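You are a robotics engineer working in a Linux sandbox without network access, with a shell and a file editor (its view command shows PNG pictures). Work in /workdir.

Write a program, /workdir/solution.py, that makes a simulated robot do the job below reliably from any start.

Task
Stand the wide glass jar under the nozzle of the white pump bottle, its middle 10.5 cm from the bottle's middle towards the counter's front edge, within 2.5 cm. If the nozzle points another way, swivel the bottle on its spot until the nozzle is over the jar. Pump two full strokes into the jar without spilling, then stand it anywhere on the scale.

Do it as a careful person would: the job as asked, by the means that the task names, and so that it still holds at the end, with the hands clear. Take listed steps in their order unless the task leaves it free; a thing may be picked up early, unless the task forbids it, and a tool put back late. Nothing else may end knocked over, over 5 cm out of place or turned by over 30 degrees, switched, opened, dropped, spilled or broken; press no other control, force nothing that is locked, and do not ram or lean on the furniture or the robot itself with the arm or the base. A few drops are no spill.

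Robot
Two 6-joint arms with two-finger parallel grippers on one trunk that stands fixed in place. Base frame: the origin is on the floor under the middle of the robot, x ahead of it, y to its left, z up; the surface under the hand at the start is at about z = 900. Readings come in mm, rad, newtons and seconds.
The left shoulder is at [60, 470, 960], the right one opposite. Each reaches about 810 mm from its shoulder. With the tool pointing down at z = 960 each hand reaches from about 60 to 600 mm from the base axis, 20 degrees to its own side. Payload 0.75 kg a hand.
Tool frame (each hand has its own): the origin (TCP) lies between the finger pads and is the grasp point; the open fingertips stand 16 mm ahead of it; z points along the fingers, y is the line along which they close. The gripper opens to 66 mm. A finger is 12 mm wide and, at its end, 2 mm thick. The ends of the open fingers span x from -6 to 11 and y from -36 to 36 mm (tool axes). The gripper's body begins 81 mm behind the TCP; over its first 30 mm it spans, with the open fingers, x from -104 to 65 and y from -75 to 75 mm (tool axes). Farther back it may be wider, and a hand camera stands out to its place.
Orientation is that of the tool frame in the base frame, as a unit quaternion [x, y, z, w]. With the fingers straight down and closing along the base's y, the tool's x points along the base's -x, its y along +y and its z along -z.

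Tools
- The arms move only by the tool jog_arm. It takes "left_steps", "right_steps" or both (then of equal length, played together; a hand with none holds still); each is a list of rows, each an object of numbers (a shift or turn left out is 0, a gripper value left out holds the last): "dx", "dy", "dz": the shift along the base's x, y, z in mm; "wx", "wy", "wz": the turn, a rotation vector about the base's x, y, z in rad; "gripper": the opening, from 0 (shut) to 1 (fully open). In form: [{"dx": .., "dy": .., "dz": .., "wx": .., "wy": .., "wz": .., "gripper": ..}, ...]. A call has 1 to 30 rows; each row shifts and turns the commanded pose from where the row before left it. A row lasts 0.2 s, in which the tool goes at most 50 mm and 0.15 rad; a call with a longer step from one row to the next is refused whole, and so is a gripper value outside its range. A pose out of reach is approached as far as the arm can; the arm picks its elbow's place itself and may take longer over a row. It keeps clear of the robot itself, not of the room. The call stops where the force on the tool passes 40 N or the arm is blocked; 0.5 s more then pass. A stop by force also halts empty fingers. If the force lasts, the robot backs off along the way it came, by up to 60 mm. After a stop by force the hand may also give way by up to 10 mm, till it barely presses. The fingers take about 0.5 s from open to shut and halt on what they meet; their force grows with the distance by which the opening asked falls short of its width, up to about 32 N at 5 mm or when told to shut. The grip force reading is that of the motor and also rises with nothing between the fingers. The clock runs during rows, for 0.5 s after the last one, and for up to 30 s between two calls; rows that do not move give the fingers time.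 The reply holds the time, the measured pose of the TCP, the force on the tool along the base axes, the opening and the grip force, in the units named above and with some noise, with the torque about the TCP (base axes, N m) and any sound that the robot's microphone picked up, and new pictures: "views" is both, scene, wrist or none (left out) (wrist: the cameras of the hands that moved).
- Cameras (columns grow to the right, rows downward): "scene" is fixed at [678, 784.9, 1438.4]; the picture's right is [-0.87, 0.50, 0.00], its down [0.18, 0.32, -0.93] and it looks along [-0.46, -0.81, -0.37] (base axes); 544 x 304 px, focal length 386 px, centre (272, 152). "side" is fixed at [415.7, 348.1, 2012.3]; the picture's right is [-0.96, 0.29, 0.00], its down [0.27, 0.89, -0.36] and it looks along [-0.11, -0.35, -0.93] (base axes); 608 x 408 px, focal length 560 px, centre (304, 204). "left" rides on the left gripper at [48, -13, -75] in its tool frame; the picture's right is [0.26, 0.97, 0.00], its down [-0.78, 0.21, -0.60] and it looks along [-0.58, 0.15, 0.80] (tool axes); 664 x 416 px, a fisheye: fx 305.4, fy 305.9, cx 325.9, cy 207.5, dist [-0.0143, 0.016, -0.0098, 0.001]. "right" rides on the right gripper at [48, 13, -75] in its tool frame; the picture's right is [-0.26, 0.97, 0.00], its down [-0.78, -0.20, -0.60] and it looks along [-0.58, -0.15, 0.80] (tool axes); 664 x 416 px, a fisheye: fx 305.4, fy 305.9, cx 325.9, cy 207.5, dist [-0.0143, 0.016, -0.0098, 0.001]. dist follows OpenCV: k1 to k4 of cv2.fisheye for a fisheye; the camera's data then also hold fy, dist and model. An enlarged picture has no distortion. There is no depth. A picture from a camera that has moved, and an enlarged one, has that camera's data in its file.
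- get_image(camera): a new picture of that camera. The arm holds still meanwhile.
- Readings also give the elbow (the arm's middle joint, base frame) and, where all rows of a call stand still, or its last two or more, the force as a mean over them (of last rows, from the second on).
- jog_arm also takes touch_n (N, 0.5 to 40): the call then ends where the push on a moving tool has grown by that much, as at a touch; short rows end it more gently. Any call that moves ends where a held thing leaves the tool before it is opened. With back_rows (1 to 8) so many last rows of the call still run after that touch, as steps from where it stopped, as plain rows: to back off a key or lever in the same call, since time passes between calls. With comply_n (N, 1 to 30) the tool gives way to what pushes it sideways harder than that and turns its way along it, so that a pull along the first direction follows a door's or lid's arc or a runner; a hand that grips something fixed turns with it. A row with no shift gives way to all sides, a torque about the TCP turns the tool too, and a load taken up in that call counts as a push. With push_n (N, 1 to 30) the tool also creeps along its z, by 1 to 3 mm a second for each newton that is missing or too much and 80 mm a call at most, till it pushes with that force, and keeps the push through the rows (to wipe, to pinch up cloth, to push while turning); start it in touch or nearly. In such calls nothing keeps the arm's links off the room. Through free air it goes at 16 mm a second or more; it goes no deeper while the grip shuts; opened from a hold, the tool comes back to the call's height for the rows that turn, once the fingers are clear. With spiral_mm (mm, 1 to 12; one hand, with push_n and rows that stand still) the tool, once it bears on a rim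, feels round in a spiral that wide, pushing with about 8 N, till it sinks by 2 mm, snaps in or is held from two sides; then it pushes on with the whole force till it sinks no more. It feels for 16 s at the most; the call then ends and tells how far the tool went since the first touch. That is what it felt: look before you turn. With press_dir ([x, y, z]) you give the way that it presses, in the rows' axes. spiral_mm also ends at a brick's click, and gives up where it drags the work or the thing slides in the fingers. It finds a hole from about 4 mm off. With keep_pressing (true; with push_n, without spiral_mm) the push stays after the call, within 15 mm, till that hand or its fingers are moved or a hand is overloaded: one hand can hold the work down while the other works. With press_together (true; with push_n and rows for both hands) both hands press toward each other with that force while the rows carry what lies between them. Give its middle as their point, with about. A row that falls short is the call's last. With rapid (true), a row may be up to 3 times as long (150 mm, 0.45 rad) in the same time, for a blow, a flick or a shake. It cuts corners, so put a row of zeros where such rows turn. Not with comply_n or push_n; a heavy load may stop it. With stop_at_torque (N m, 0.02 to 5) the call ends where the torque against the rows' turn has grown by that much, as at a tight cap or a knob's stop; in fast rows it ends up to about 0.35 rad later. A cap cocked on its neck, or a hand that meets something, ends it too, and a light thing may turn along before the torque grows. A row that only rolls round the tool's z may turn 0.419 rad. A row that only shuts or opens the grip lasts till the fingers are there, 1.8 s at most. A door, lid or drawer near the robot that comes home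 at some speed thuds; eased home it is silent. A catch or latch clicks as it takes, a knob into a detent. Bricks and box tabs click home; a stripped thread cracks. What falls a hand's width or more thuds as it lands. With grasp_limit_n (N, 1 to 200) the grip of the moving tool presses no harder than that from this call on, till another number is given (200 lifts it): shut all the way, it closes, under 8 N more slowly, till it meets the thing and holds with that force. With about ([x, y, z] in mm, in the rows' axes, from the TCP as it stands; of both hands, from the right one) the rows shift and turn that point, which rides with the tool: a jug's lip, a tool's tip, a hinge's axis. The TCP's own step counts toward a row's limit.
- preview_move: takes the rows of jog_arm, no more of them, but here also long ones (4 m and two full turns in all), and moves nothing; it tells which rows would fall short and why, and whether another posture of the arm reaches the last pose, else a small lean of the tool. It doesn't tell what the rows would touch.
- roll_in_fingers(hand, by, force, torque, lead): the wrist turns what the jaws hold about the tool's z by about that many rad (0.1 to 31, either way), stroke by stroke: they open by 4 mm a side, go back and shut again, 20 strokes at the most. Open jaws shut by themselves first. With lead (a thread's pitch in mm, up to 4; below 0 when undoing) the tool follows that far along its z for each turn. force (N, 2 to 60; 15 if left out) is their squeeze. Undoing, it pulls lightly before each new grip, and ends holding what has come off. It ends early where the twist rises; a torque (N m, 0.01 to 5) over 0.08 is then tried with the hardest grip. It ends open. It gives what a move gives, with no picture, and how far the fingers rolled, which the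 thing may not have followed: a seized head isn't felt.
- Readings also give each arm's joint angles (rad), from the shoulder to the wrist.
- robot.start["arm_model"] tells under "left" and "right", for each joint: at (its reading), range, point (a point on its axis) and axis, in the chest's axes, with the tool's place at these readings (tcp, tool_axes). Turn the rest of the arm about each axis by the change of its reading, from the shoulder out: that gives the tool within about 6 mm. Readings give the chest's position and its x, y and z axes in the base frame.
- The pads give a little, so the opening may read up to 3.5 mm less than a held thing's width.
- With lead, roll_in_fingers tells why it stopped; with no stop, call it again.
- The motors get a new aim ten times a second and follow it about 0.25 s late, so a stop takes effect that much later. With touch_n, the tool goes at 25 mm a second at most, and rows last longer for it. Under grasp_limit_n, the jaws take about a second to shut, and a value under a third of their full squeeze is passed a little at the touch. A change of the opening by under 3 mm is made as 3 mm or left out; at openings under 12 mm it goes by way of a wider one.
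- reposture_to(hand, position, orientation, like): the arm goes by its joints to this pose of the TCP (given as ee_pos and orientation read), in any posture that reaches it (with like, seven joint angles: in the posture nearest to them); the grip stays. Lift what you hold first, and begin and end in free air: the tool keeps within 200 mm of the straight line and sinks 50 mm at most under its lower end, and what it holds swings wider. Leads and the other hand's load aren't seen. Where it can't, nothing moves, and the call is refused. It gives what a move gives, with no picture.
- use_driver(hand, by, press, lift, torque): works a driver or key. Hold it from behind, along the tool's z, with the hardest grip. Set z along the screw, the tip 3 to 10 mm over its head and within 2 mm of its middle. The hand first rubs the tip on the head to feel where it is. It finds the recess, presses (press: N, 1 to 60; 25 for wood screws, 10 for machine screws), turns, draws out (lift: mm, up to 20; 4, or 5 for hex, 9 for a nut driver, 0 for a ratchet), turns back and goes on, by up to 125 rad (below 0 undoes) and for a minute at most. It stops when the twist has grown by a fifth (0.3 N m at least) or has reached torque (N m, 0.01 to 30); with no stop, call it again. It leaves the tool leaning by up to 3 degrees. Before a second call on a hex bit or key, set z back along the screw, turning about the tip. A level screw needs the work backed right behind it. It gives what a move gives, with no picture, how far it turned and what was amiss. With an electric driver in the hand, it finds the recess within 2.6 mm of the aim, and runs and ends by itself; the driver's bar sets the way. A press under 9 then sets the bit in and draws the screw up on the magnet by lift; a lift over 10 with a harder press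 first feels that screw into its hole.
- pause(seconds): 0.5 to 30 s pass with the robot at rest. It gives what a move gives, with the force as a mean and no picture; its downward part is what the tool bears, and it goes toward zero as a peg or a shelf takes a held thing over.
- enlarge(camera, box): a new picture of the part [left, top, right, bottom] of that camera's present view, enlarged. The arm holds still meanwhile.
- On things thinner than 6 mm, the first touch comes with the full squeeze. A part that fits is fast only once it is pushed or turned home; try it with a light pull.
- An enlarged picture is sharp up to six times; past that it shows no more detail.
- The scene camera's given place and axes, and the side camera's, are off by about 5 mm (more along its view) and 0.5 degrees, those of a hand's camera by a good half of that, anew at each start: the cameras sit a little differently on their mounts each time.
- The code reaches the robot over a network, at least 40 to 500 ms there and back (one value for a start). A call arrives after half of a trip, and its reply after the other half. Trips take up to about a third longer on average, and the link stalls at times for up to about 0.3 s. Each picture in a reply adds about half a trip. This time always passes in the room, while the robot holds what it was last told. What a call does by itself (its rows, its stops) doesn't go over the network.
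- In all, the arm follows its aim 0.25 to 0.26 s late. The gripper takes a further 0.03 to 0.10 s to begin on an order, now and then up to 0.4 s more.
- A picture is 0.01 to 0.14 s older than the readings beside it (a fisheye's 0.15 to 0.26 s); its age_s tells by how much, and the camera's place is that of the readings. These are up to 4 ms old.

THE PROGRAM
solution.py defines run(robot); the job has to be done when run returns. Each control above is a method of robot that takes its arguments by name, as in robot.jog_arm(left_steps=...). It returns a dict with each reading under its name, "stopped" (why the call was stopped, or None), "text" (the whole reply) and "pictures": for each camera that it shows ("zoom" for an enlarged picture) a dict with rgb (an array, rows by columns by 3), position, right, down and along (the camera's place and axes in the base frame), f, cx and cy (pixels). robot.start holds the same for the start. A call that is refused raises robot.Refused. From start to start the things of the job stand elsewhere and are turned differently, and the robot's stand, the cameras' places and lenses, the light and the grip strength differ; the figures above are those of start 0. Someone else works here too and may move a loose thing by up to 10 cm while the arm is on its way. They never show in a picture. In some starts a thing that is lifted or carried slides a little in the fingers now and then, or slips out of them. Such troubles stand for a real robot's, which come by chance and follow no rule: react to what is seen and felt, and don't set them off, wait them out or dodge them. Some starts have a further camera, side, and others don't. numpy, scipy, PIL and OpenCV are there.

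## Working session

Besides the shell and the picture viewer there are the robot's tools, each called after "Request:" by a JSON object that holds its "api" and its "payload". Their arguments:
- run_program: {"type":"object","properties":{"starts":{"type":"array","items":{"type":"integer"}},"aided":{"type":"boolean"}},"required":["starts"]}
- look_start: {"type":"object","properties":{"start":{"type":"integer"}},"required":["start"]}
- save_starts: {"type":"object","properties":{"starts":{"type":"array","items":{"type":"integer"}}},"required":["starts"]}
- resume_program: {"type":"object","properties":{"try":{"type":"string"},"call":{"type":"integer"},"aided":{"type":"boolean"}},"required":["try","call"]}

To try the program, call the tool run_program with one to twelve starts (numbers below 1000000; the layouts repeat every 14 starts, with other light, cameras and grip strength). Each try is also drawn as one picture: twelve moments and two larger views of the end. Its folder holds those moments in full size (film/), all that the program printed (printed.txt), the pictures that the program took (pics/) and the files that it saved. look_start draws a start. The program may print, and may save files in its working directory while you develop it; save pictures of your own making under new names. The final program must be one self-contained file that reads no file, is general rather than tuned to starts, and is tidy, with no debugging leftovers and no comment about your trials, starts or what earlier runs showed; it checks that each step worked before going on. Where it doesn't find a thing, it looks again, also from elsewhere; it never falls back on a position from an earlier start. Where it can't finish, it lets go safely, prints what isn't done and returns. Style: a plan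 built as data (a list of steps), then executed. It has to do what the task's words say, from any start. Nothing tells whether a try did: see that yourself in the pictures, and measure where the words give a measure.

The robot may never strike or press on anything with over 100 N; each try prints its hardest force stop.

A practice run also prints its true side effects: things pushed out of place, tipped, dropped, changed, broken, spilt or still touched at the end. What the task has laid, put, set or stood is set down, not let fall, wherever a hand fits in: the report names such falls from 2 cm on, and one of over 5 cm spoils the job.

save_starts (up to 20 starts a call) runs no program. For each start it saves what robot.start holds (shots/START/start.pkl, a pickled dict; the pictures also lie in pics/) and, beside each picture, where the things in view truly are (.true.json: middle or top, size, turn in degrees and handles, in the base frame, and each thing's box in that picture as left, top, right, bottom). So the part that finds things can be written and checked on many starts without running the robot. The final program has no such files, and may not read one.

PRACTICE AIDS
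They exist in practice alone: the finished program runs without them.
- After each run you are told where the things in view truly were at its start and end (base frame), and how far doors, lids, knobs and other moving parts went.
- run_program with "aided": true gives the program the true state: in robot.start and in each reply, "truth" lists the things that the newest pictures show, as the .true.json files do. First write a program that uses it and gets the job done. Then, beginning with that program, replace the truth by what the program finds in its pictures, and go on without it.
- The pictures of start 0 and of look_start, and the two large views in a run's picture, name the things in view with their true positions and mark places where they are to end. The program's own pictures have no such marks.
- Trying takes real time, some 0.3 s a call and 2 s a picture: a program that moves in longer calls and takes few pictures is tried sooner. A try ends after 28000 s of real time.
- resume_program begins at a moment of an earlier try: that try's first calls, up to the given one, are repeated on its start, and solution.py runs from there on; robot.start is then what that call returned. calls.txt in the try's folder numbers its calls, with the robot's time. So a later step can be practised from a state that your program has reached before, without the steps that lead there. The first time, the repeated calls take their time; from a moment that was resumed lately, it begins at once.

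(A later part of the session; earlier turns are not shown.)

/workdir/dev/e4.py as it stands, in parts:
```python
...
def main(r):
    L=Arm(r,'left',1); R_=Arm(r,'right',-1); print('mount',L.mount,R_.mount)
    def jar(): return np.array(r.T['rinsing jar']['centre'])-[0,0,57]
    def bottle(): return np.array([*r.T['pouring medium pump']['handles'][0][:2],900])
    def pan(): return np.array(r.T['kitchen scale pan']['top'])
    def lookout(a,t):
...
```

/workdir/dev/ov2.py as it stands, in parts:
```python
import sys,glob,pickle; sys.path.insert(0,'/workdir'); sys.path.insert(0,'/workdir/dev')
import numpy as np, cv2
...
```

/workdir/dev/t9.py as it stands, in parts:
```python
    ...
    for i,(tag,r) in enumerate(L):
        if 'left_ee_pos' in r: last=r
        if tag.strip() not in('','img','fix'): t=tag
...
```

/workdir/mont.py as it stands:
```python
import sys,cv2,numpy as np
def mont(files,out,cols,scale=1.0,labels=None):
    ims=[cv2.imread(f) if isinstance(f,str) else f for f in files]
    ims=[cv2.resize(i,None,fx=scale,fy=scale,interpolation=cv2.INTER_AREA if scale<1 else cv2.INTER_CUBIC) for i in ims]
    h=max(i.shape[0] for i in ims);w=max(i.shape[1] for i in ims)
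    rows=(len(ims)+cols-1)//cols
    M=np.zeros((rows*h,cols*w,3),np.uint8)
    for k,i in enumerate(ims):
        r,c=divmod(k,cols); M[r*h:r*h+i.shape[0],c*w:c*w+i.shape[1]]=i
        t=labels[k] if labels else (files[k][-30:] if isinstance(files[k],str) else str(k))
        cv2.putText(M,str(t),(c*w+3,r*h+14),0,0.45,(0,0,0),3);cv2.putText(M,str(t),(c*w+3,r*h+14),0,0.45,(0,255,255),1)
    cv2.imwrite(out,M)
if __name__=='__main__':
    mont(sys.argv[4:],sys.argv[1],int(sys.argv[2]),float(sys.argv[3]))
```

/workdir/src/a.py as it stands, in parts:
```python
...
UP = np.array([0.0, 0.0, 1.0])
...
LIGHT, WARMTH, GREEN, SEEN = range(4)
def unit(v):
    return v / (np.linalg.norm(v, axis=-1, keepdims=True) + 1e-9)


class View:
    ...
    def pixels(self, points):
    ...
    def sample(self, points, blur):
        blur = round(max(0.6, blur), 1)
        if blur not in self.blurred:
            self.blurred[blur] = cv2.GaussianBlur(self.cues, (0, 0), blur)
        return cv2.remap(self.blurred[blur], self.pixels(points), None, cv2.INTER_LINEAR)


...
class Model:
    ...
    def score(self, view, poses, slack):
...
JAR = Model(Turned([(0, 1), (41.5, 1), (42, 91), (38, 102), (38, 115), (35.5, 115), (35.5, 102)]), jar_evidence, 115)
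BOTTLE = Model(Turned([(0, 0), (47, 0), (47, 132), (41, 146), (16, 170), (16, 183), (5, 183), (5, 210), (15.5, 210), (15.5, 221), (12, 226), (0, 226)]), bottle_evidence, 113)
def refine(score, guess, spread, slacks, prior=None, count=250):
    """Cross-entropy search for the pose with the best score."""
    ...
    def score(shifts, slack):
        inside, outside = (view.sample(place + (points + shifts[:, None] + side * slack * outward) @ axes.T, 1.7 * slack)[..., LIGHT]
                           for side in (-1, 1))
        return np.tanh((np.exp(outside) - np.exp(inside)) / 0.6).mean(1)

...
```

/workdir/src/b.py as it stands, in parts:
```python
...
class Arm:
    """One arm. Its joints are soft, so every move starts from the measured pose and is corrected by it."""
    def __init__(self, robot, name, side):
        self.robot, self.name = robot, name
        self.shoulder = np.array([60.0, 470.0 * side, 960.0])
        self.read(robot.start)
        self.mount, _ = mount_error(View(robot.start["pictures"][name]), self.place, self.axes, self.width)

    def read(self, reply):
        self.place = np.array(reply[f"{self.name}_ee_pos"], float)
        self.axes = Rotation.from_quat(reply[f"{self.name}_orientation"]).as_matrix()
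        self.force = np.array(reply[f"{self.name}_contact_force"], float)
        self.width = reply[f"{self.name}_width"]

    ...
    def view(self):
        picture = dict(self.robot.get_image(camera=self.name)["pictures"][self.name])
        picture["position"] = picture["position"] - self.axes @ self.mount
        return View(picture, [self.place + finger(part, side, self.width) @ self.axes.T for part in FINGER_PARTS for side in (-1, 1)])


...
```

```bash
cd /workdir; cat > src/s.py <<'E'


class Slab:
    """Outline of a flat thing whose corners run anticlockwise."""

    def __init__(self, corners, thickness, spacing=12.0):
        corners = np.array([(x, y, 0.0) for x, y in corners])
        points, tangents = [], []
        for start, step in zip(corners, np.diff(corners, axis=0)):
            n = int(np.ceil(np.linalg.norm(step) / spacing))
            points += [start + step * (i + 0.5) / n for i in range(n)]
            tangents += [step / n] * n
        self.points, self.tangents, self.thickness = np.array(points), np.array(tangents), thickness

    def outline(self, eyes):
        averted = np.cross(self.tangents, eyes[:, None] - self.points)[..., 2:] > 0
        points = self.points + averted * self.thickness * UP
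        across = np.cross(self.tangents, unit(eyes[:, None] - points))
        return points, unit(across), np.linalg.norm(across, axis=-1)


class Rod:
    """Outline of a thin round bar."""

    def __init__(self, start, end, radius, count=16):
        self.points = np.tile(np.linspace(start, end, count), (2, 1))
        self.tangents = np.repeat([np.subtract(end, start), np.subtract(start, end)], count, axis=0) / count
        self.radius = radius

    def outline(self, eyes):
        normals = unit(np.cross(self.tangents, eyes[:, None] - self.points))
        return self.points + self.radius * normals, normals, np.ones(normals.shape[:2])


def on_wood_evidence(inside, outside):
    step = outside - inside
    return np.tanh(step[..., WARMTH] / 0.3) * (inside[..., WARMTH] < 0.5) - 0.5 * (inside[..., WARMTH] >= 0.5)


def wood_evidence(inside, outside):
    return on_wood_evidence(outside, inside)


def spout_evidence(inside, outside):
    step = inside - outside
    white = (inside[..., WARMTH] < 0.55) & (inside[..., LIGHT] > -0.7)
    return white * np.tanh(np.maximum(-step[..., WARMTH] / 0.3, 0) + np.maximum(step[..., LIGHT] / 0.25, 0))


SCALE = Model(Slab([(110, -73), (110, 73), (98, 85), (-98, 85), (-110, 73), (-110, -73), (-98, -85), (98, -85), (110, -73)], 18), on_wood_evidence, 9)
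EDGE = Model(Slab([(0, -400), (0, 400)], 0), wood_evidence, 0)
SPOUT = Model(Rod((22, 0, 216.5), (93, 0, 216.5), 3.7), spout_evidence, 113)
E
cat > dev/lib.py <<'E'
import sys,os,glob,pickle,json,time
sys.path.insert(0,'/workdir'); sys.path.insert(0,'/workdir/dev')
for _f in os.environ.get('SRC','a,s,b').split(','): exec(open(f'/workdir/src/{_f}.py').read())
from mont import mont
np.set_printoptions(suppress=True,precision=1,linewidth=220)
def load(run): return pickle.load(open(sorted(glob.glob(f'/workdir/runs/{run}/log.pkl'))[0],'rb'))
def bgr(p): return np.ascontiguousarray(p['rgb'][:,:,::-1])
def drawfit(im,v,M,pose,col=(0,255,0)):
    P,N,W=M.outline(v,np.array(pose,float)[None])
    for u in v.pixels(P[0][W[0]>0]):
        if np.all(np.abs(u)<5000): cv2.circle(im,(int(round(u[0])),int(round(u[1]))),1,col,-1)
def replay(run):
    """yields (index, tag, camera, View, truth dict) for each picture"""
    L=load(run); T={}; S=L[0][2]; st={}
    class Fake: start=S
    arms={n:Arm(Fake,n,s) for n,s in(('left',1),('right',-1))}
    for i,(tag,k,r) in enumerate(L):
        for t in r.get('truth') or []: T[t['name']]=t
        if 'left_ee_pos' in r and r.get('left_ee_pos') is not None:
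            for a in arms.values(): a.read(r)
        for c,p in (r.get('pictures') or {}).items():
            if c in arms:
                class F2:
                    def get_image(camera): return {'pictures':{camera:p}}
                arms[c].robot=F2; v=arms[c].view()
            else: v=View(p)
            yield i,tag.split(':')[0],c,v,dict(T)
def facts(T):
    return dict(jar=np.array(T['rinsing jar']['centre'])-[0,0,57],bottle=np.array([*T['pouring medium pump']['handles'][0][:2],900]),
                scale=np.array([*T['kitchen scale']['centre'][:2],900]),edge=T['supply counter']['top'][0]-230 if 'supply counter' in T else 260)
def surveys(run):
    """groups of views by survey tag"""
    out=[]; cur={}; fixed={}; last=None
    for i,tag,c,v,T in replay(run):
        if tag=='start':
            if c in('side','scene'): fixed[c]=v
            continue
        if tag not in('first','placed','pumped','final'): continue
        if cur and (tag!=last or c in cur): out.append((last,cur,F)); cur={}
        cur[c]=v; last=tag; F=facts(T)
    if cur: out.append((last,cur,F))
    if 'side' not in out[0][1]: out[0][1].update(fixed)
    return out
E
cat > dev/t10.py <<'E'
from lib import *
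def grid(c,wide,step,zs=(0,),yaws=(0,)):
    g=np.arange(-wide,wide+.1,step); X=np.stack(np.meshgrid(g,g,zs,[0],[0],yaws),-1).reshape(-1,6); return X+np.r_[c,0,0,0]
for run in sorted(os.listdir('runs')):
    if not os.path.exists(f'runs/{run}/log.pkl') or run[:3] not in sys.argv[1].split(','): continue
    for tag,V,F in surveys(run):
        print(run,tag)
        for c,v in V.items():
            line=f'  {c:6s}'; w=v.fisheye
            for name,M in(('jar',JAR),('bottle',BOTTLE),('scale',SCALE)):
                G=grid(F[name],48 if w else 32,8,(-24,-12,0,12,24) if w else (0,)); b=G[np.argmax(M.score(v,G,5))]
                prior=lambda P:0.006*(((P[:,3:5]/np.radians(3))**2).sum(1)+((P[:,2]-F[name][2])/15)**2)
                p,s=refine(lambda P,sl:M.score(v,P,sl),b,[5,5,5*w,.04*w,.04*w,.04*(M is SCALE)],[4,4,3,3,2,2,1.5,1.5,1,1] if w else [4,3,2,2,1],prior,150)
                e=p[:3]-F[name]; line+=f' | {name} {s:.2f} ({e[0]:4.0f}{e[1]:4.0f}{e[2]:4.0f}) [{np.degrees(p[3]):3.0f}{np.degrees(p[4]):3.0f}{np.degrees(p[5]):3.0f}]'
                if M is BOTTLE:
                    P=np.tile(p,(120,1)); P[:,5]=np.radians(np.arange(0,360,3)); sc=SPOUT.score(v,P,1); k=np.argmax(sc); far=abs((np.arange(120)-k+60)%120-60)>8
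                    line+=f' spout {3*k:3d} {sc[k]:.2f}/{sc[far].max():.2f}'
            G=np.stack(np.meshgrid(np.arange(150,450,5.),[0],[900],[0],[0],np.radians(np.arange(150,210,1.))),-1).reshape(-1,6); sc=EDGE.score(v,G,4); k=np.argmax(sc)
            line+=f' | edge {sc[k]:.2f} {G[k,0]-F["edge"]:4.0f} {np.degrees(G[k,5]):.0f}'
            print(line)
E
python3 dev/t10.py 011
```

```text
011_start14 first
  left   | jar 0.47 ( -11 -38 -14) [ -1 -1  0] | bottle 0.62 (  17 -37 -19) [ -6 -0  0] spout 186 0.96/0.52 | scale 0.52 ( -16 -10  -2) [  0 -1 -0] | edge 0.37  -55 182
  right  | jar 0.34 ( -11   5 -15) [ -1 -1  0] | bottle 0.65 ( -10 -21  -9) [  3  1  0] spout 174 0.95/0.65 | scale 0.52 (  17  26 -20) [ -3  3 -6] | edge 0.21  -40 177
  scene  | jar 0.60 (  -8 -12   0) [  0  0  0] | bottle 0.64 (  -3 -12   0) [  0  0  0] spout 177 0.89/0.71 | scale 0.24 (  -7 -11   0) [  0  0 -0] | edge 0.49  -40 180
  side   | jar 0.67 (   6  -2   0) [  0  0  0] | bottle 0.74 (   6  -1   0) [  0  0  0] spout 177 0.26/0.24 | scale 0.71 (   6  -1   0) [  0  0  0] | edge 0.43  -30 180
011_start15 first
  left   | jar 0.48 (   9 -23  -4) [  0 -1  0] | bottle 0.62 (   2  -1   8) [ -2 -2  0] spout 180 0.98/0.51 | scale 0.56 (   4  -6  -3) [  0 -0  1] | edge 0.41  -30 181
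  right  | jar 0.48 (  -7  -8 -11) [ -2  1  0] | bottle 0.66 ( -14 -14 -11) [  1 -0  0] spout 177 0.94/0.55 | scale 0.65 ( -11   5 -19) [ -3  2 -1] | edge 0.41  -45 180
  scene  | jar 0.62 (  11   7   0) [  0  0  0] | bottle 0.75 (  16   8   0) [  0  0  0] spout 180 0.97/0.80 | scale 0.31 (  28  29   0) [  0  0 -0] | edge 0.54  -20 179
  side   | jar 0.75 (  -0  -3   0) [  0  0  0] | bottle 0.72 (  -2  -2   0) [  0  0  0] spout  90 0.53/0.31 | scale 0.77 (  -3  -4   0) [  0  0  0] | edge 0.83  -40 180
011_start16 first
  left   | jar 0.41 ( -10  -9  -7) [ -1 -2  0] | bottle 0.62 (  -4 -11   4) [ -1 -2  0] spout 177 0.95/0.47 | scale 0.53 (  14  -2  -4) [ -0  2 -3] | edge 0.34  -45 180
  right  | jar 0.53 (  -7 -13 -15) [ -1  3  0] | bottle 0.64 ( -13 -21 -17) [  0 -0  0] spout 177 0.92/0.65 | scale 0.53 ( -10  -7 -21) [ -6  2 -3] | edge 0.21  -45 180
  scene  | jar 0.68 (  -2  13   0) [  0  0  0] | bottle 0.72 (  -0  19   0) [  0  0  0] spout 183 1.00/0.58 | scale 0.26 (  -3  36   0) [  0  0  1] | edge 0.55  -35 180
  side   | jar 0.72 (   2   1   0) [  0  0  0] | bottle 0.75 (   1   5   0) [  0  0  0] spout 177 0.25/0.19 | scale 0.80 (  -1   5   0) [  0  0  1] | edge 0.37  -40 182
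011_start17 first
  left   | jar 0.54 (  28   6 -16) [ -2 -1  0] | bottle 0.59 (  14  21  -0) [ -0 -2  0] spout 183 0.92/0.38 | scale 0.56 (   9  15  -2) [  1 -1  2] | edge 0.33  -25 186
  right  | jar 0.54 (   2   1  -5) [  1 -1  0] | bottle 0.63 (  -4   1   2) [  1 -2  0] spout 180 0.96/0.64 | scale 0.67 (  -3  12  -7) [ -3  0  1] | edge 0.41  -30 182
  scene  | jar 0.37 (   8  -4   0) [  0  0  0] | bottle 0.72 (   7   2   0) [  0  0  0] spout 183 0.99/0.72 | scale 0.35 (   7  26   0) [  0  0  2] | edge 0.58  -25 180
  side   | jar 0.78 (   3  -1   0) [  0  0  0] | bottle 0.76 (   4   1   0) [  0  0  0] spout 180 0.29/0.24 | scale 0.84 (   1   1   0) [  0  0  0] | edge 0.49  -30 180
011_start18 first
  left   | jar 0.48 (  10 -26  -5) [ -1 -2  0] | bottle 0.60 (   3   0   5) [ -3 -1  0] spout 183 0.85/0.34 | scale 0.52 (  -7  -8  -4) [ -0 -1  2] | edge 0.36  -35 183
  right  | jar 0.53 (  -0  15   2) [  3 -3  0] | bottle 0.57 (  -6  26  15) [  2 -1  0] spout 180 0.69/0.64 | scale 0.40 ( -18  28  17) [ -1  1  5] | edge 0.40  -35 183
  scene  | jar 0.64 (  -1  17   0) [  0  0  0] | bottle 0.58 (   1  32   0) [  0  0  0] spout 177 0.99/0.73 | scale 0.21 (  -1  27   0) [  0  0  1] | edge 0.73  -35 181
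  side   | jar 0.70 (   1   9   0) [  0  0  0] | bottle 0.59 (   2  10   0) [  0  0  0] spout 180 0.73/0.28 | scale 0.44 (   1  16   0) [  0  0 -0] | edge 0.63  -35 180
011_start19 first
  left   | jar 0.57 (  -4   4 -22) [ -0 -2  0] | bottle 0.60 (  -2   5  -2) [  0 -3  0] spout 180 0.95/0.47 | scale 0.50 (  16  15  -5) [  1  3 -3] | edge 0.32  -45 182
  right  | jar 0.46 (  -6  23   3) [  1 -0  0] | bottle 0.65 (  -8  21  19) [  4 -1  0] spout 180 0.99/0.61 | scale 0.46 (  -4  44  18) [ -1 -1 -3] | edge 0.18  -85 182
  scene  | jar 0.62 (  -1  -2   0) [  0  0  0] | bottle 0.73 (   1   2   0) [  0  0  0] spout 180 1.00/0.50 | scale 0.27 (  -0 -14   0) [  0  0 -3] | edge 0.45  -35 180
  side   | jar 0.63 (   5  -5   0) [  0  0  0] | bottle 0.73 (   7  -5   0) [  0  0  0] spout 180 0.33/0.20 | scale 0.75 (   5  -3   0) [  0  0  0] | edge 0.34  -25 180
011_start21 first
  left   | jar 0.56 (  23   2 -14) [ -0  1  0] | bottle 0.62 (   5  23  -5) [ -2 -1  0] spout 186 0.95/0.42 | scale 0.54 (  -5  11  -6) [  0  3  3] | edge 0.36  -30 185
  right  | jar 0.58 ( -12   8  -8) [  1  2  0] | bottle 0.60 ( -22   7   1) [  3 -0  0] spout 180 0.94/0.59 | scale 0.47 ( -27  41 -12) [ -2  2  2] | edge 0.45  -55 181
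  scene  | jar 0.65 (  -7   1   0) [  0  0  0] | bottle 0.63 (  -5   1   0) [  0  0  0] spout 177 0.98/0.59 | scale 0.20 ( -25  33   0) [  0  0 -1] | edge 0.56  -45 180
  side   | jar 0.77 (   1   1   0) [  0  0  0] | bottle 0.62 (   2   2   0) [  0  0  0] spout 180 0.77/0.17 | scale 0.68 (   3   3   0) [  0  0  0] | edge 0.54  -30 180
011_start22 first
  left   | jar 0.33 (   9 -22   2) [ -0 -1  0] | bottle 0.57 (   3 -13  16) [ -1 -3  0] spout 180 0.95/0.44 | scale 0.55 (  11 -12   4) [ -1 -1 -1] | edge 0.41  -25 180
  right  | jar 0.52 (   9  -1  -3) [ -2 -2  0] | bottle 0.60 (   2  -0   8) [ -0 -4  0] spout 180 0.95/0.66 | scale 0.60 (   6  11  -5) [  0 -1  2] | edge 0.41  -20 182
  scene  | jar 0.58 ( -16  10   0) [  0  0  0] | bottle 0.70 ( -11  22   0) [  0  0  0] spout 174 0.99/0.77 | scale 0.44 ( -13  42   0) [  0  0  0] | edge 0.49  -50 181
  side   | jar 0.63 (  -2   2   0) [  0  0  0] | bottle 0.73 (   1   3   0) [  0  0  0] spout 177 0.30/0.28 | scale 0.83 (   0   5   0) [  0  0 -0] | edge 0.65  -40 180
011_start23 first
  left   | jar 0.53 (   5   6 -21) [ -0 -1  0] | bottle 0.60 (   1  13 -11) [ -0 -1  0] spout 183 0.80/0.34 | scale 0.61 (  -1  14  -8) [  2 -0  0] | edge 0.39  -35 180
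  right  | jar 0.46 (   2   1  -6) [  0 -1  0] | bottle 0.57 (   4   5  -5) [ -0 -1  0] spout 180 0.90/0.66 | scale 0.63 (   5  21 -17) [ -3 -1 -1] | edge 0.49  -35 180
  scene  | jar 0.74 (   4   6   0) [  0  0  0] | bottle 0.61 (   3  11   0) [  0  0  0] spout 189 0.98/0.70 | scale 0.25 (  -0  31   0) [  0  0  3] | edge 0.47  -25 180
  side   | jar 0.64 (   4  -3   0) [  0  0  0] | bottle 0.72 (   2  -1   0) [  0  0  0] spout 180 0.23/0.17 | scale 0.87 (   1  -3   0) [  0  0  0] | edge 0.37  -35 180
011_start24 first
  left   | jar 0.48 ( -14 -24  -2) [ -0  2  0] | bottle 0.68 ( -16 -12  -1) [ -3  1  0] spout 180 0.99/0.48 | scale 0.51 ( -14 -15  -9) [ -1  1 -0] | edge 0.42  -55 180
  right  | jar 0.65 (  12 -20 -11) [ -3 -1  0] | bottle 0.66 (  12 -31 -10) [ -1 -3  0] spout 177 0.96/0.64 | scale 0.67 (  25 -14 -29) [ -5  1 -2] | edge 0.50  -15 179
  scene  | jar 0.65 (  -5   5   0) [  0  0  0] | bottle 0.71 (  -2   5   0) [  0  0  0] spout 177 0.94/0.76 | scale 0.28 ( -25  35   0) [  0  0  1] | edge 0.51  -35 182
  side   | jar 0.71 (   2  -5   0) [  0  0  0] | bottle 0.71 (   3  -4   0) [  0  0  0] spout 180 0.24/0.13 | scale 0.82 (   3  -3   0) [  0  0 -0] | edge 0.64  -30 180
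011_start26 first
  left   | jar 0.58 (  28   8 -21) [  1 -0  0] | bottle 0.58 (  14  23  -3) [  1 -3  0] spout 183 0.92/0.46 | scale 0.52 (  13  21  -3) [  0 -1  0] | edge 0.32  -15 182
  right  | jar 0.41 (  22   2   0) [ -1 -3  0] | bottle 0.62 (  28  -7  20) [  0 -4  0] spout 177 0.97/0.63 | scale 0.71 (  43  11   6) [ -4 -3 -2] | edge 0.19  -45 179
  scene  | jar 0.55 (  -5  14   0) [  0  0  0] | bottle 0.55 (  -2  19   0) [  0  0  0] spout 174 0.91/0.43 | scale 0.16 (  -1   3   0) [  0  0  1] | edge 0.45  -40 180
  side   | jar 0.78 (  -5   3   0) [  0  0  0] | bottle 0.60 (  -4   4   0) [  0  0  0] spout 180 0.78/0.17 | scale 0.75 (  -4   5   0) [  0  0 -0] | edge 0.48  -35 181
011_start27 first
  left   | jar 0.42 (  -6 -27 -19) [ -0  1  0] | bottle 0.63 (  -8  -8   2) [ -2 -2  0] spout 180 0.96/0.46 | scale 0.55 (  -1  -5  -3) [  0 -0 -2] | edge 0.36  -45 180
  right  | jar 0.51 (  -9 -10  -6) [ -3 -1  0] | bottle 0.70 ( -19  -6 -10) [  1 -1  0] spout 180 0.96/0.60 | scale 0.68 ( -22   5 -21) [ -5  1  0] | edge 0.52  -50 182
  scene  | jar 0.73 (  -4   2   0) [  0  0  0] | bottle 0.61 (  -1   6   0) [  0  0  0] spout 180 0.95/0.63 | scale 0.41 (  -5   4   0) [  0  0  3] | edge 0.87  -40 180
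  side   | jar 0.68 (  -6  10   0) [  0  0  0] | bottle 0.71 (  -8  10   0) [  0  0  0] spout 180 0.57/0.18 | scale 0.77 (  -7   9   0) [  0  0 -0] | edge 0.65  -35 180
```

```bash
cd /workdir; cat > dev/t11.py <<'E'
from lib import *
ims=[]
for run in ['011_start14','011_start15','011_start16','011_start21']:
  for tag,V,F in surveys(run):
    for c in('side','scene','left'):
        v=V[c]; w=v.fisheye
        g=np.arange(-32,33,8.); G=np.stack(np.meshgrid(g,g,[-20,-10,0,10,20] if w else [0],[0],[0],[0]),-1).reshape(-1,6)+np.r_[F['bottle'],0,0,0]
        prior=lambda P:0.006*(((P[:,3:5]/np.radians(3))**2).sum(1)+((P[:,2]-900)/15)**2)
        p,s=refine(lambda P,sl:BOTTLE.score(v,P,sl),G[np.argmax(BOTTLE.score(v,G,5))],[5,5,5*w,.04*w,.04*w,0],[4,3,2,2,1,1,1],prior,150); p[5]=np.pi
        u=v.pixels(p[:3]+[-40,0,170]).astype(int); K=5; h=45 if not w else 60
        im=cv2.copyMakeBorder(bgr(v.picture),100,100,100,100,0)[100+u[1]-h:100+u[1]+h,100+u[0]-h:100+u[0]+h]; K=450/(2*h); im=cv2.resize(im,(450,450),interpolation=cv2.INTER_NEAREST)
        for M,col in((BOTTLE,(0,255,0)),(SPOUT,(0,0,255))):
            P,N,W=M.outline(v,p[None])
            for q in v.pixels(P[0][W[0]>0]): cv2.circle(im,tuple(((q-u+h+.5)*K).astype(int).tolist()),1,col,-1)
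        P,N,W=SPOUT.outline(v,p[None]); print(run,c,np.round(v.sample(P-3*N,.6)[0,4:16:3,:2].T,2).tolist(),np.round(v.sample(P+3*N,.6)[0,4:16:3,:2].T,2).tolist())
        ims.append(im)
mont(ims,'v/a.png',3,0.8)
E
python3 dev/t11.py | sed 's/0000[0-9]*//g; s/9999[0-9]*//g'
```

```text
011_start14 side [[0.38, 0.38, 0.40, 0.40], [0.1, 0.09, 0.07, 0.07]] [[0.40, 0.43, 0.41, 0.41], [0.07, 0.05, 0.05, 0.05]]
011_start14 scene [[0.23, 0.23, 0.21, 0.23], [0.05, 0.05, 0.05, 0.03]] [[-0.07, -0.00, 0.00, -0.07], [0.20, 0.20, 0.15, 0.23]]
011_start14 left [[-0.28, -0.44, -0.34, -0.56], [0.57, 0.70, 0.63, 0.75]] [[-0.20, -0.33, -0.34, -0.36], [0.64, 0.73, 0.73, 0.68]]
011_start15 side [[0.37, 0.38, 0.38, 0.4], [0.01, 0.00, 0.00, 0.00]] [[0.36, 0.41, 0.41, 0.41], [0.02, -0.0, -0.00, -0.00]]
011_start15 scene [[0.15, 0.2, 0.21, 0.25], [0.07, 0.11, 0.15, 0.14]] [[-1.07, -0.79, -0.03, 0.03], [1.02, 1.2, 0.62, 0.55]]
011_start15 left [[0.17, 0.14, 0.12, 0.1], [0.10, 0.12, 0.12, 0.15]] [[-0.21, -0.25, -0.38, -0.37], [0.56, 0.58, 0.66, 0.66]]
011_start16 side [[0.36, 0.36, 0.36, 0.36], [0.05, 0.03, 0.03, 0.02]] [[0.37, 0.37, 0.37, 0.23], [0.0, 0.0, 0.01, 0.0]]
011_start16 scene [[0.07, 0.11, 0.17, -0.18], [0.14, 0.18, 0.18, 0.33]] [[-0.56, -1.2, -0.66, -1.19], [0.43, 0.97, 0.66, 1.22]]
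011_start16 left [[0.27, 0.28, 0.3, 0.3], [0.05, 0.03, 0.02, 0.01]] [[-0.25, -0.25, -0.23, -0.34], [0.56, 0.55, 0.51, 0.56]]
011_start21 side [[0.37, 0.37, 0.37, 0.37], [0.03, 0.03, 0.03, 0.01]] [[0.02, 0.05, 0.05, 0.14], [0.51, 0.50, 0.50, 0.44]]
011_start21 scene [[0.17, 0.17, 0.11, 0.18], [0.17, 0.11, 0.12, 0.11]] [[-0.3, -1.26, -1.33, -1.30], [0.36, 0.47, 0.4, 0.57]]
011_start21 left [[-0.03, -0.17, -0.2, -0.28], [0.25, 0.37, 0.43, 0.52]] [[-0.20, -0.28, -0.33, -0.31], [0.57, 0.62, 0.63, 0.62]]
```

View /workdir/v/a.png

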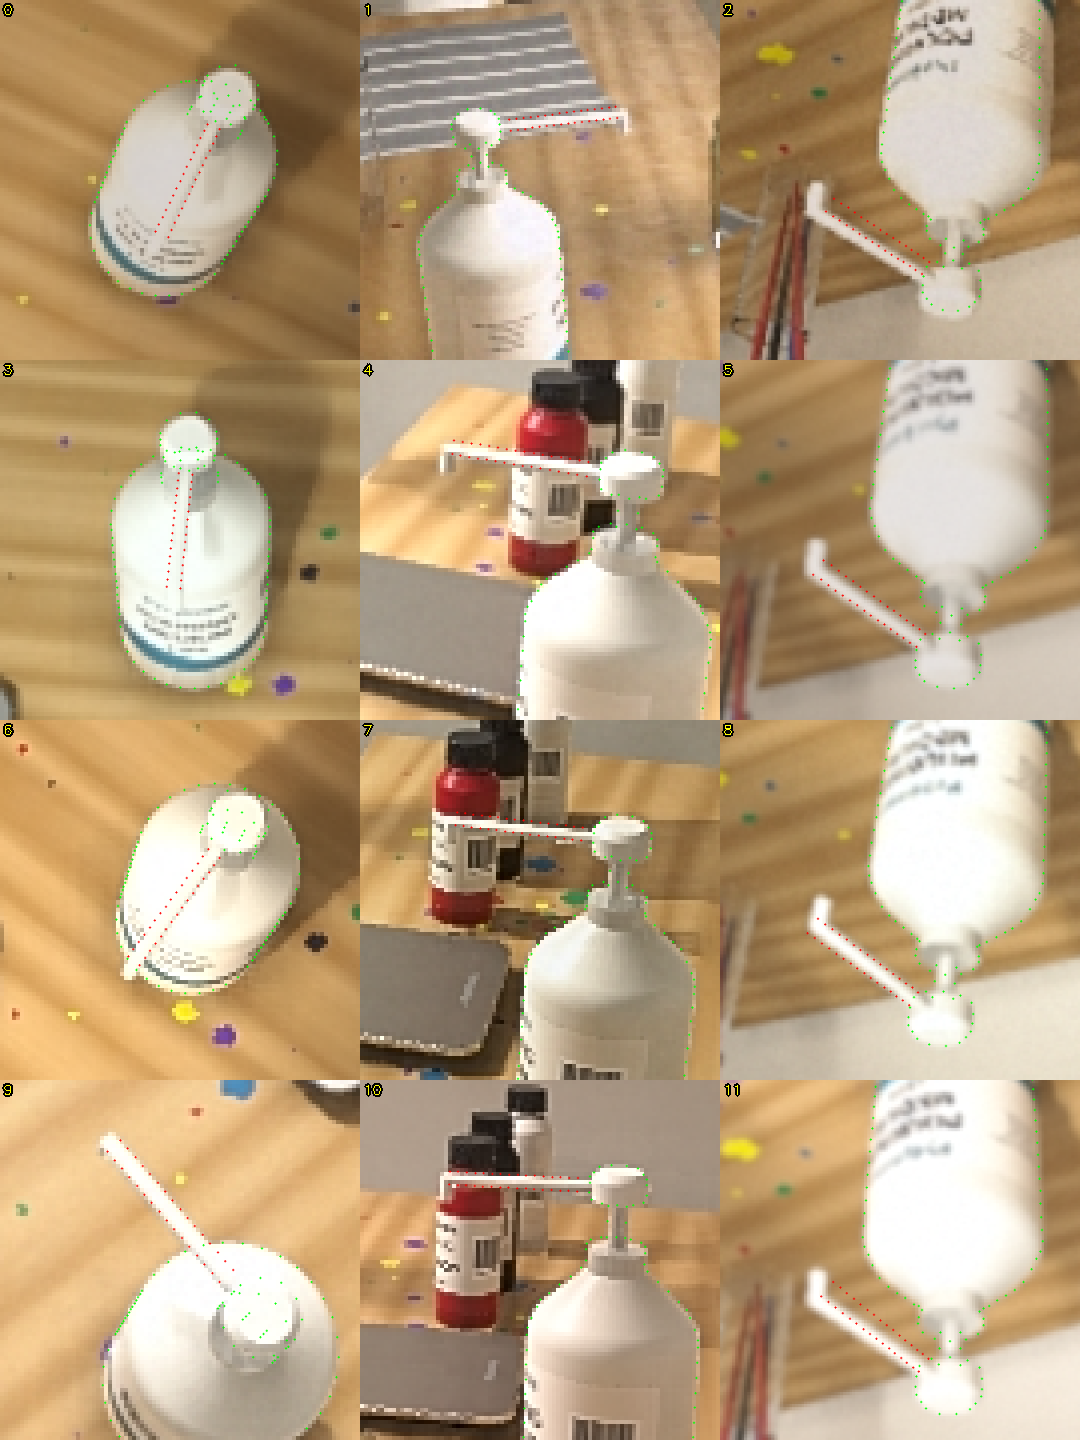

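```bash
cd /workdir; python3 dev/t10.py 009,010 | grep -v -A4 NOTHING | cut -c1-175 | awk '/^0/{p=($2!="first")} p'
```

```text
009_start11 placed
  left   | jar 0.56 (  11 -14   0) [  0 -3  0] | bottle 0.59 (   8 -16  13) [ -0 -3  0] spout 177 0.86/0.36 | scale 0.54 (  28  -2   8) [  1  2 -3] | edge 0.34  -20 177
  right  | jar 0.59 (   7  -4 -18) [  0  1  0] | bottle 0.58 (  -5 -21  -9) [  2 -0  0] spout 174 0.85/0.51 | scale 0.67 (  13  18 -18) [ -3  1 -4] | edge 0.41  -35 178
  side   | jar 0.67 (  -4   3   0) [  0  0  0] | bottle 0.64 (  -4   2   0) [  0  0  0] spout 180 0.74/0.36 | scale 0.64 (  -2   4   0) [  0  0  0] | edge 0.49  -35 180
  scene  | jar 0.69 ( -10   8   0) [  0  0  0] | bottle 0.74 ( -10   4   0) [  0  0  0] spout 180 1.00/0.57 | scale 0.34 ( -11  26   0) [  0  0 -1] | edge 0.39  -45 180
009_start11 pumped
  left   | jar 0.57 (  10 -14   2) [  2 -4  0] | bottle 0.59 (   7 -16  14) [  0 -3  0] spout 177 0.93/0.41 | scale 0.55 (  25  -3   7) [  0 -1 -3] | edge 0.38  -20 177
  right  | jar 0.55 (   4  -9 -14) [  1  1  0] | bottle 0.59 (  -5 -21  -9) [  2  0  0] spout 177 0.88/0.55 | scale 0.71 (  10   7 -10) [ -4  2 -4] | edge 0.41  -35 178
009_start11 final
  left   | jar 0.59 (  11  -6   3) [  2 -3  0] | bottle 0.32 (   0 -24   5) [  1 -1  0] spout 135 0.45/0.26 | scale 0.62 (  24  -4  -2) [  1 -2 -3] | edge 0.51  -40 177
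  right  | jar 0.63 (  17  -9 -20) [  0  2  0] | bottle 0.54 (  -0 -24   4) [  1 -2  0] spout 129 0.02/0.01 | scale 0.71 (  15   1 -23) [ -3  2 -4] | edge 0.54  -45 176
  side   | jar 0.71 (  -3   3   0) [  0  0  0] | bottle 0.61 (  -4   2   0) [  0  0  0] spout 180 0.72/0.33 | scale 0.64 (  -2   4   0) [  0  0  0] | edge 0.51  -35 180
  scene  | jar 0.67 ( -12   5   0) [  0  0  0] | bottle 0.73 ( -11   6   0) [  0  0  0] spout 180 0.99/0.65 | scale 0.44 ( -14  23   0) [  0  0 -1] | edge 0.39  -45 180
009_start4 placed
  left   | jar 0.54 (   6 -14  -5) [ -2  1  0] | bottle 0.59 (  -1  -2   6) [ -4 -0  0] spout 183 0.90/0.34 | scale 0.40 ( -13 -12   3) [ -1 -0  3] | edge 0.36  -30 181
  right  | jar 0.59 (  -0  22   4) [  1 -3  0] | bottle 0.60 (  -1  22  15) [  1 -2  0] spout 186 0.94/0.65 | scale 0.72 ( -10  25  10) [ -3 -2  2] | edge 0.38  -30 182
  side   | jar 0.57 (  -6  -6   0) [  0  0  0] | bottle 0.66 (  -5  -4   0) [  0  0  0] spout 180 0.70/0.19 | scale 0.73 (  -5  -3   0) [  0  0 -1] | edge 0.53  -35 180
  scene  | jar 0.67 ( -17  22   0) [  0  0  0] | bottle 0.69 ( -14  29   0) [  0  0  0] spout 180 1.00/0.71 | scale 0.52 ( -23  39   0) [  0  0 -0] | edge 0.82  -55 181
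009_start4 pumped
  left   | jar 0.55 (   1  -8   2) [ -2  1  0] | bottle 0.59 (  -1  -4   5) [ -4 -1  0] spout 183 0.95/0.42 | scale 0.40 ( -14 -10   5) [ -1 -1  2] | edge 0.36  -35 182
  right  | jar 0.55 (  -1  20   6) [  1 -2  0] | bottle 0.64 (  -3  20  15) [  2 -3  0] spout 180 0.96/0.60 | scale 0.70 ( -10  27  10) [ -3 -2  1] | edge 0.37  -30 182
009_start4 final
  left   | jar 0.55 (   1  -6   3) [ -3 -0  0] | bottle 0.55 (   8  -5  12) [ -3  0  0] spout 180 0.89/0.42 | scale 0.55 (  -0 -15  -0) [ -1 -1  2] | edge 0.41  -25 181
  right  | jar 0.49 (  -8  28  12) [  1 -1  0] | bottle 0.59 (  -3  25  41) [  2 -2  0] spout 186 0.06/0.05 | scale 0.70 (  -6  39   7) [ -2 -1  2] | edge 0.40  -35 182
  side   | jar 0.81 (  -4  -3   0) [  0  0  0] | bottle 0.66 (  -5  -5   0) [  0  0  0] spout 180 0.69/0.18 | scale 0.78 (  -5  -3   0) [  0  0 -0] | edge 0.54  -35 180
  scene  | jar 0.62 ( -20  29   0) [  0  0  0] | bottle 0.69 ( -14  26   0) [  0  0  0] spout 177 0.98/0.79 | scale 0.63 ( -20  42   0) [  0  0  1] | edge 0.82  -55 181
010_start11 placed
  left   | jar 0.54 (   9 -19   7) [  1 -4  0] | bottle 0.56 (  10 -24  14) [ -0 -3  0] spout 177 0.67/0.32 | scale 0.59 (  29 -10   3) [  1 -1 -3] | edge 0.34  -45 182
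  right  | jar 0.68 (   9  -7 -17) [  0  1  0] | bottle 0.57 (  -3 -23  -8) [  2 -1  0] spout 174 0.75/0.53 | scale 0.67 (  14   8 -10) [ -2  2 -4] | edge 0.49  -35 177
  side   | jar 0.67 (  -4   3   0) [  0  0  0] | bottle 0.63 (  -4   2   0) [  0  0  0] spout 180 0.75/0.37 | scale 0.65 (  -2   4   0) [  0  0  0] | edge 0.52  -35 180
  scene  | jar 0.62 ( -10   3   0) [  0  0  0] | bottle 0.74 ( -10   5   0) [  0  0  0] spout 180 1.00/0.60 | scale 0.33 ( -16  25   0) [  0  0  2] | edge 0.40  -45 180
010_start11 pumped
  left   | jar 0.52 (   9 -14   5) [ -1 -4  0] | bottle 0.59 (   7 -19  14) [  0 -3  0] spout 177 0.89/0.37 | scale 0.56 (  28  -7   2) [  1 -1 -3] | edge 0.44  -30 179
  right  | jar 0.57 (   7  -8 -17) [ -1  1  0] | bottle 0.61 (   1 -20 -12) [  1  1  0] spout 174 0.85/0.56 | scale 0.66 (  13   8 -12) [ -3  2 -4] | edge 0.46  -35 177
010_start11 final
  left   | jar 0.42 (  -3  -2   8) [  2 -1  0] | bottle 0.35 (   1 -18   9) [  1 -2  0] spout 141 0.39/0.26 | scale 0.75 (  21  -6  -2) [  1 -2 -3] | edge 0.64  -40 176
  right  | jar 0.53 (   3 -15 -15) [ -1  2  0] | bottle 0.51 (   3 -29   9) [  1  0  0] spout 120 0.03/0.02 | scale 0.71 (  18  -1 -23) [ -3  2 -4] | edge 0.58  -40 177
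  side   | jar 0.50 (  -5   2   0) [  0  0  0] | bottle 0.62 (  -3   2   0) [  0  0  0] spout 180 0.72/0.34 | scale 0.64 (  -2   3   0) [  0  0  0] | edge 0.51  -35 180
  scene  | jar 0.68 ( -11   3   0) [  0  0  0] | bottle 0.73 ( -10   5   0) [  0  0  0] spout 180 0.99/0.59 | scale 0.34 ( -15  25   0) [  0  0 -1] | edge 0.39  -45 180
010_start11 final
  left   | jar 0.63 (  -3  -3  -4) [  0 -3  0] | bottle 0.34 (  -1 -16  10) [  0 -3  0] spout 141 0.39/0.15 | scale 0.74 (  21  -5  -1) [  1 -2 -3] | edge 0.63  -40 176
  right  | jar 0.51 (   2 -11 -13) [ -1  2  0] | bottle 0.50 (  -1 -30  13) [  1 -0  0] spout 129 0.04/0.01 | scale 0.71 (  19   1 -24) [ -3  2 -5] | edge 0.58  -40 177
010_start11 final
  left   | jar 0.53 (   9  -7   6) [  1 -3  0] | bottle 0.33 (  -2 -17  11) [ -0 -2  0] spout 141 0.36/0.25 | scale 0.74 (  22  -7  -2) [  2 -2 -3] | edge 0.64  -40 176
  right  | jar 0.55 (  13 -23 -10) [  0  2  0] | bottle 0.50 (   2 -29  11) [  1  0  0] spout 144 0.03/0.02 | scale 0.71 (  19   0 -23) [ -3  2 -4] | edge 0.59  -40 177
010_start6 placed
  left   | jar 0.52 (   3  -9  -4) [  2 -2  0] | bottle 0.61 (  -4 -11   8) [ -1 -5  0] spout 180 0.93/0.43 | scale 0.42 (  24   2  -2) [  2  2 -2] | edge 0.44  -30 176
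  right  | jar 0.57 (  15   5 -13) [ -2 -4  0] | bottle 0.61 (   5  -1   9) [ -1 -6  0] spout 183 0.96/0.60 | scale 0.59 (   6  -3 -22) [ -6 -4  3] | edge 0.31  -15 184
  side   | jar 0.80 (  -8  -8   0) [  0  0  0] | bottle 0.66 (  -6  -8   0) [  0  0  0] spout 180 0.81/0.26 | scale 0.65 (  -7  -8   0) [  0  0  1] | edge 0.44  -40 182
  scene  | jar 0.66 (  11 -14   0) [  0  0  0] | bottle 0.67 (  10 -14   0) [  0  0  0] spout 183 0.95/0.78 | scale 0.20 (  16   9   0) [  0  0  1] | edge 0.46  -20 180
010_start6 pumped
  left   | jar 0.52 (  -1  -9  -4) [  2 -3  0] | bottle 0.60 (  -4 -13   5) [  0 -4  0] spout 177 0.97/0.43 | scale 0.49 (  16   3   0) [  1 -0 -5] | edge 0.45  -40 177
  right  | jar 0.52 (  11  -2  -7) [ -3 -6  0] | bottle 0.55 (  39  32 -14) [ -0 -4  0] spout 180 0.98/0.73 | scale 0.61 (   8  -2 -23) [ -6 -4  3] | edge 0.30  -15 183
010_start6 final
  left   | jar 0.49 (   2  -5  -1) [  2 -2  0] | bottle 0.56 ( -11 -16  -1) [  0 -3  0] spout 180 0.84/0.37 | scale 0.58 (  10  -3  -8) [  2 -1 -4] | edge 0.55  -50 176
  right  | jar 0.53 (   4   8  -4) [ -3 -3  0] | bottle 0.52 (  60  52  -6) [ -0 -4  0] spout 180 0.83/0.20 | scale 0.69 (  16  15 -11) [ -4 -5  3] | edge 0.55  -10 184
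  side   | jar 0.70 (  -7  -8   0) [  0  0  0] | bottle 0.63 (  -5  -6   0) [  0  0  0] spout 180 0.79/0.27 | scale 0.64 (  -7  -8   0) [  0  0  1] | edge 0.44  -40 182
  scene  | jar 0.68 (  14 -19   0) [  0  0  0] | bottle 0.66 (  10 -14   0) [  0  0  0] spout 183 0.95/0.78 | scale 0.24 (  -8   8   0) [  0  0  1] | edge 0.46  -20 180
```

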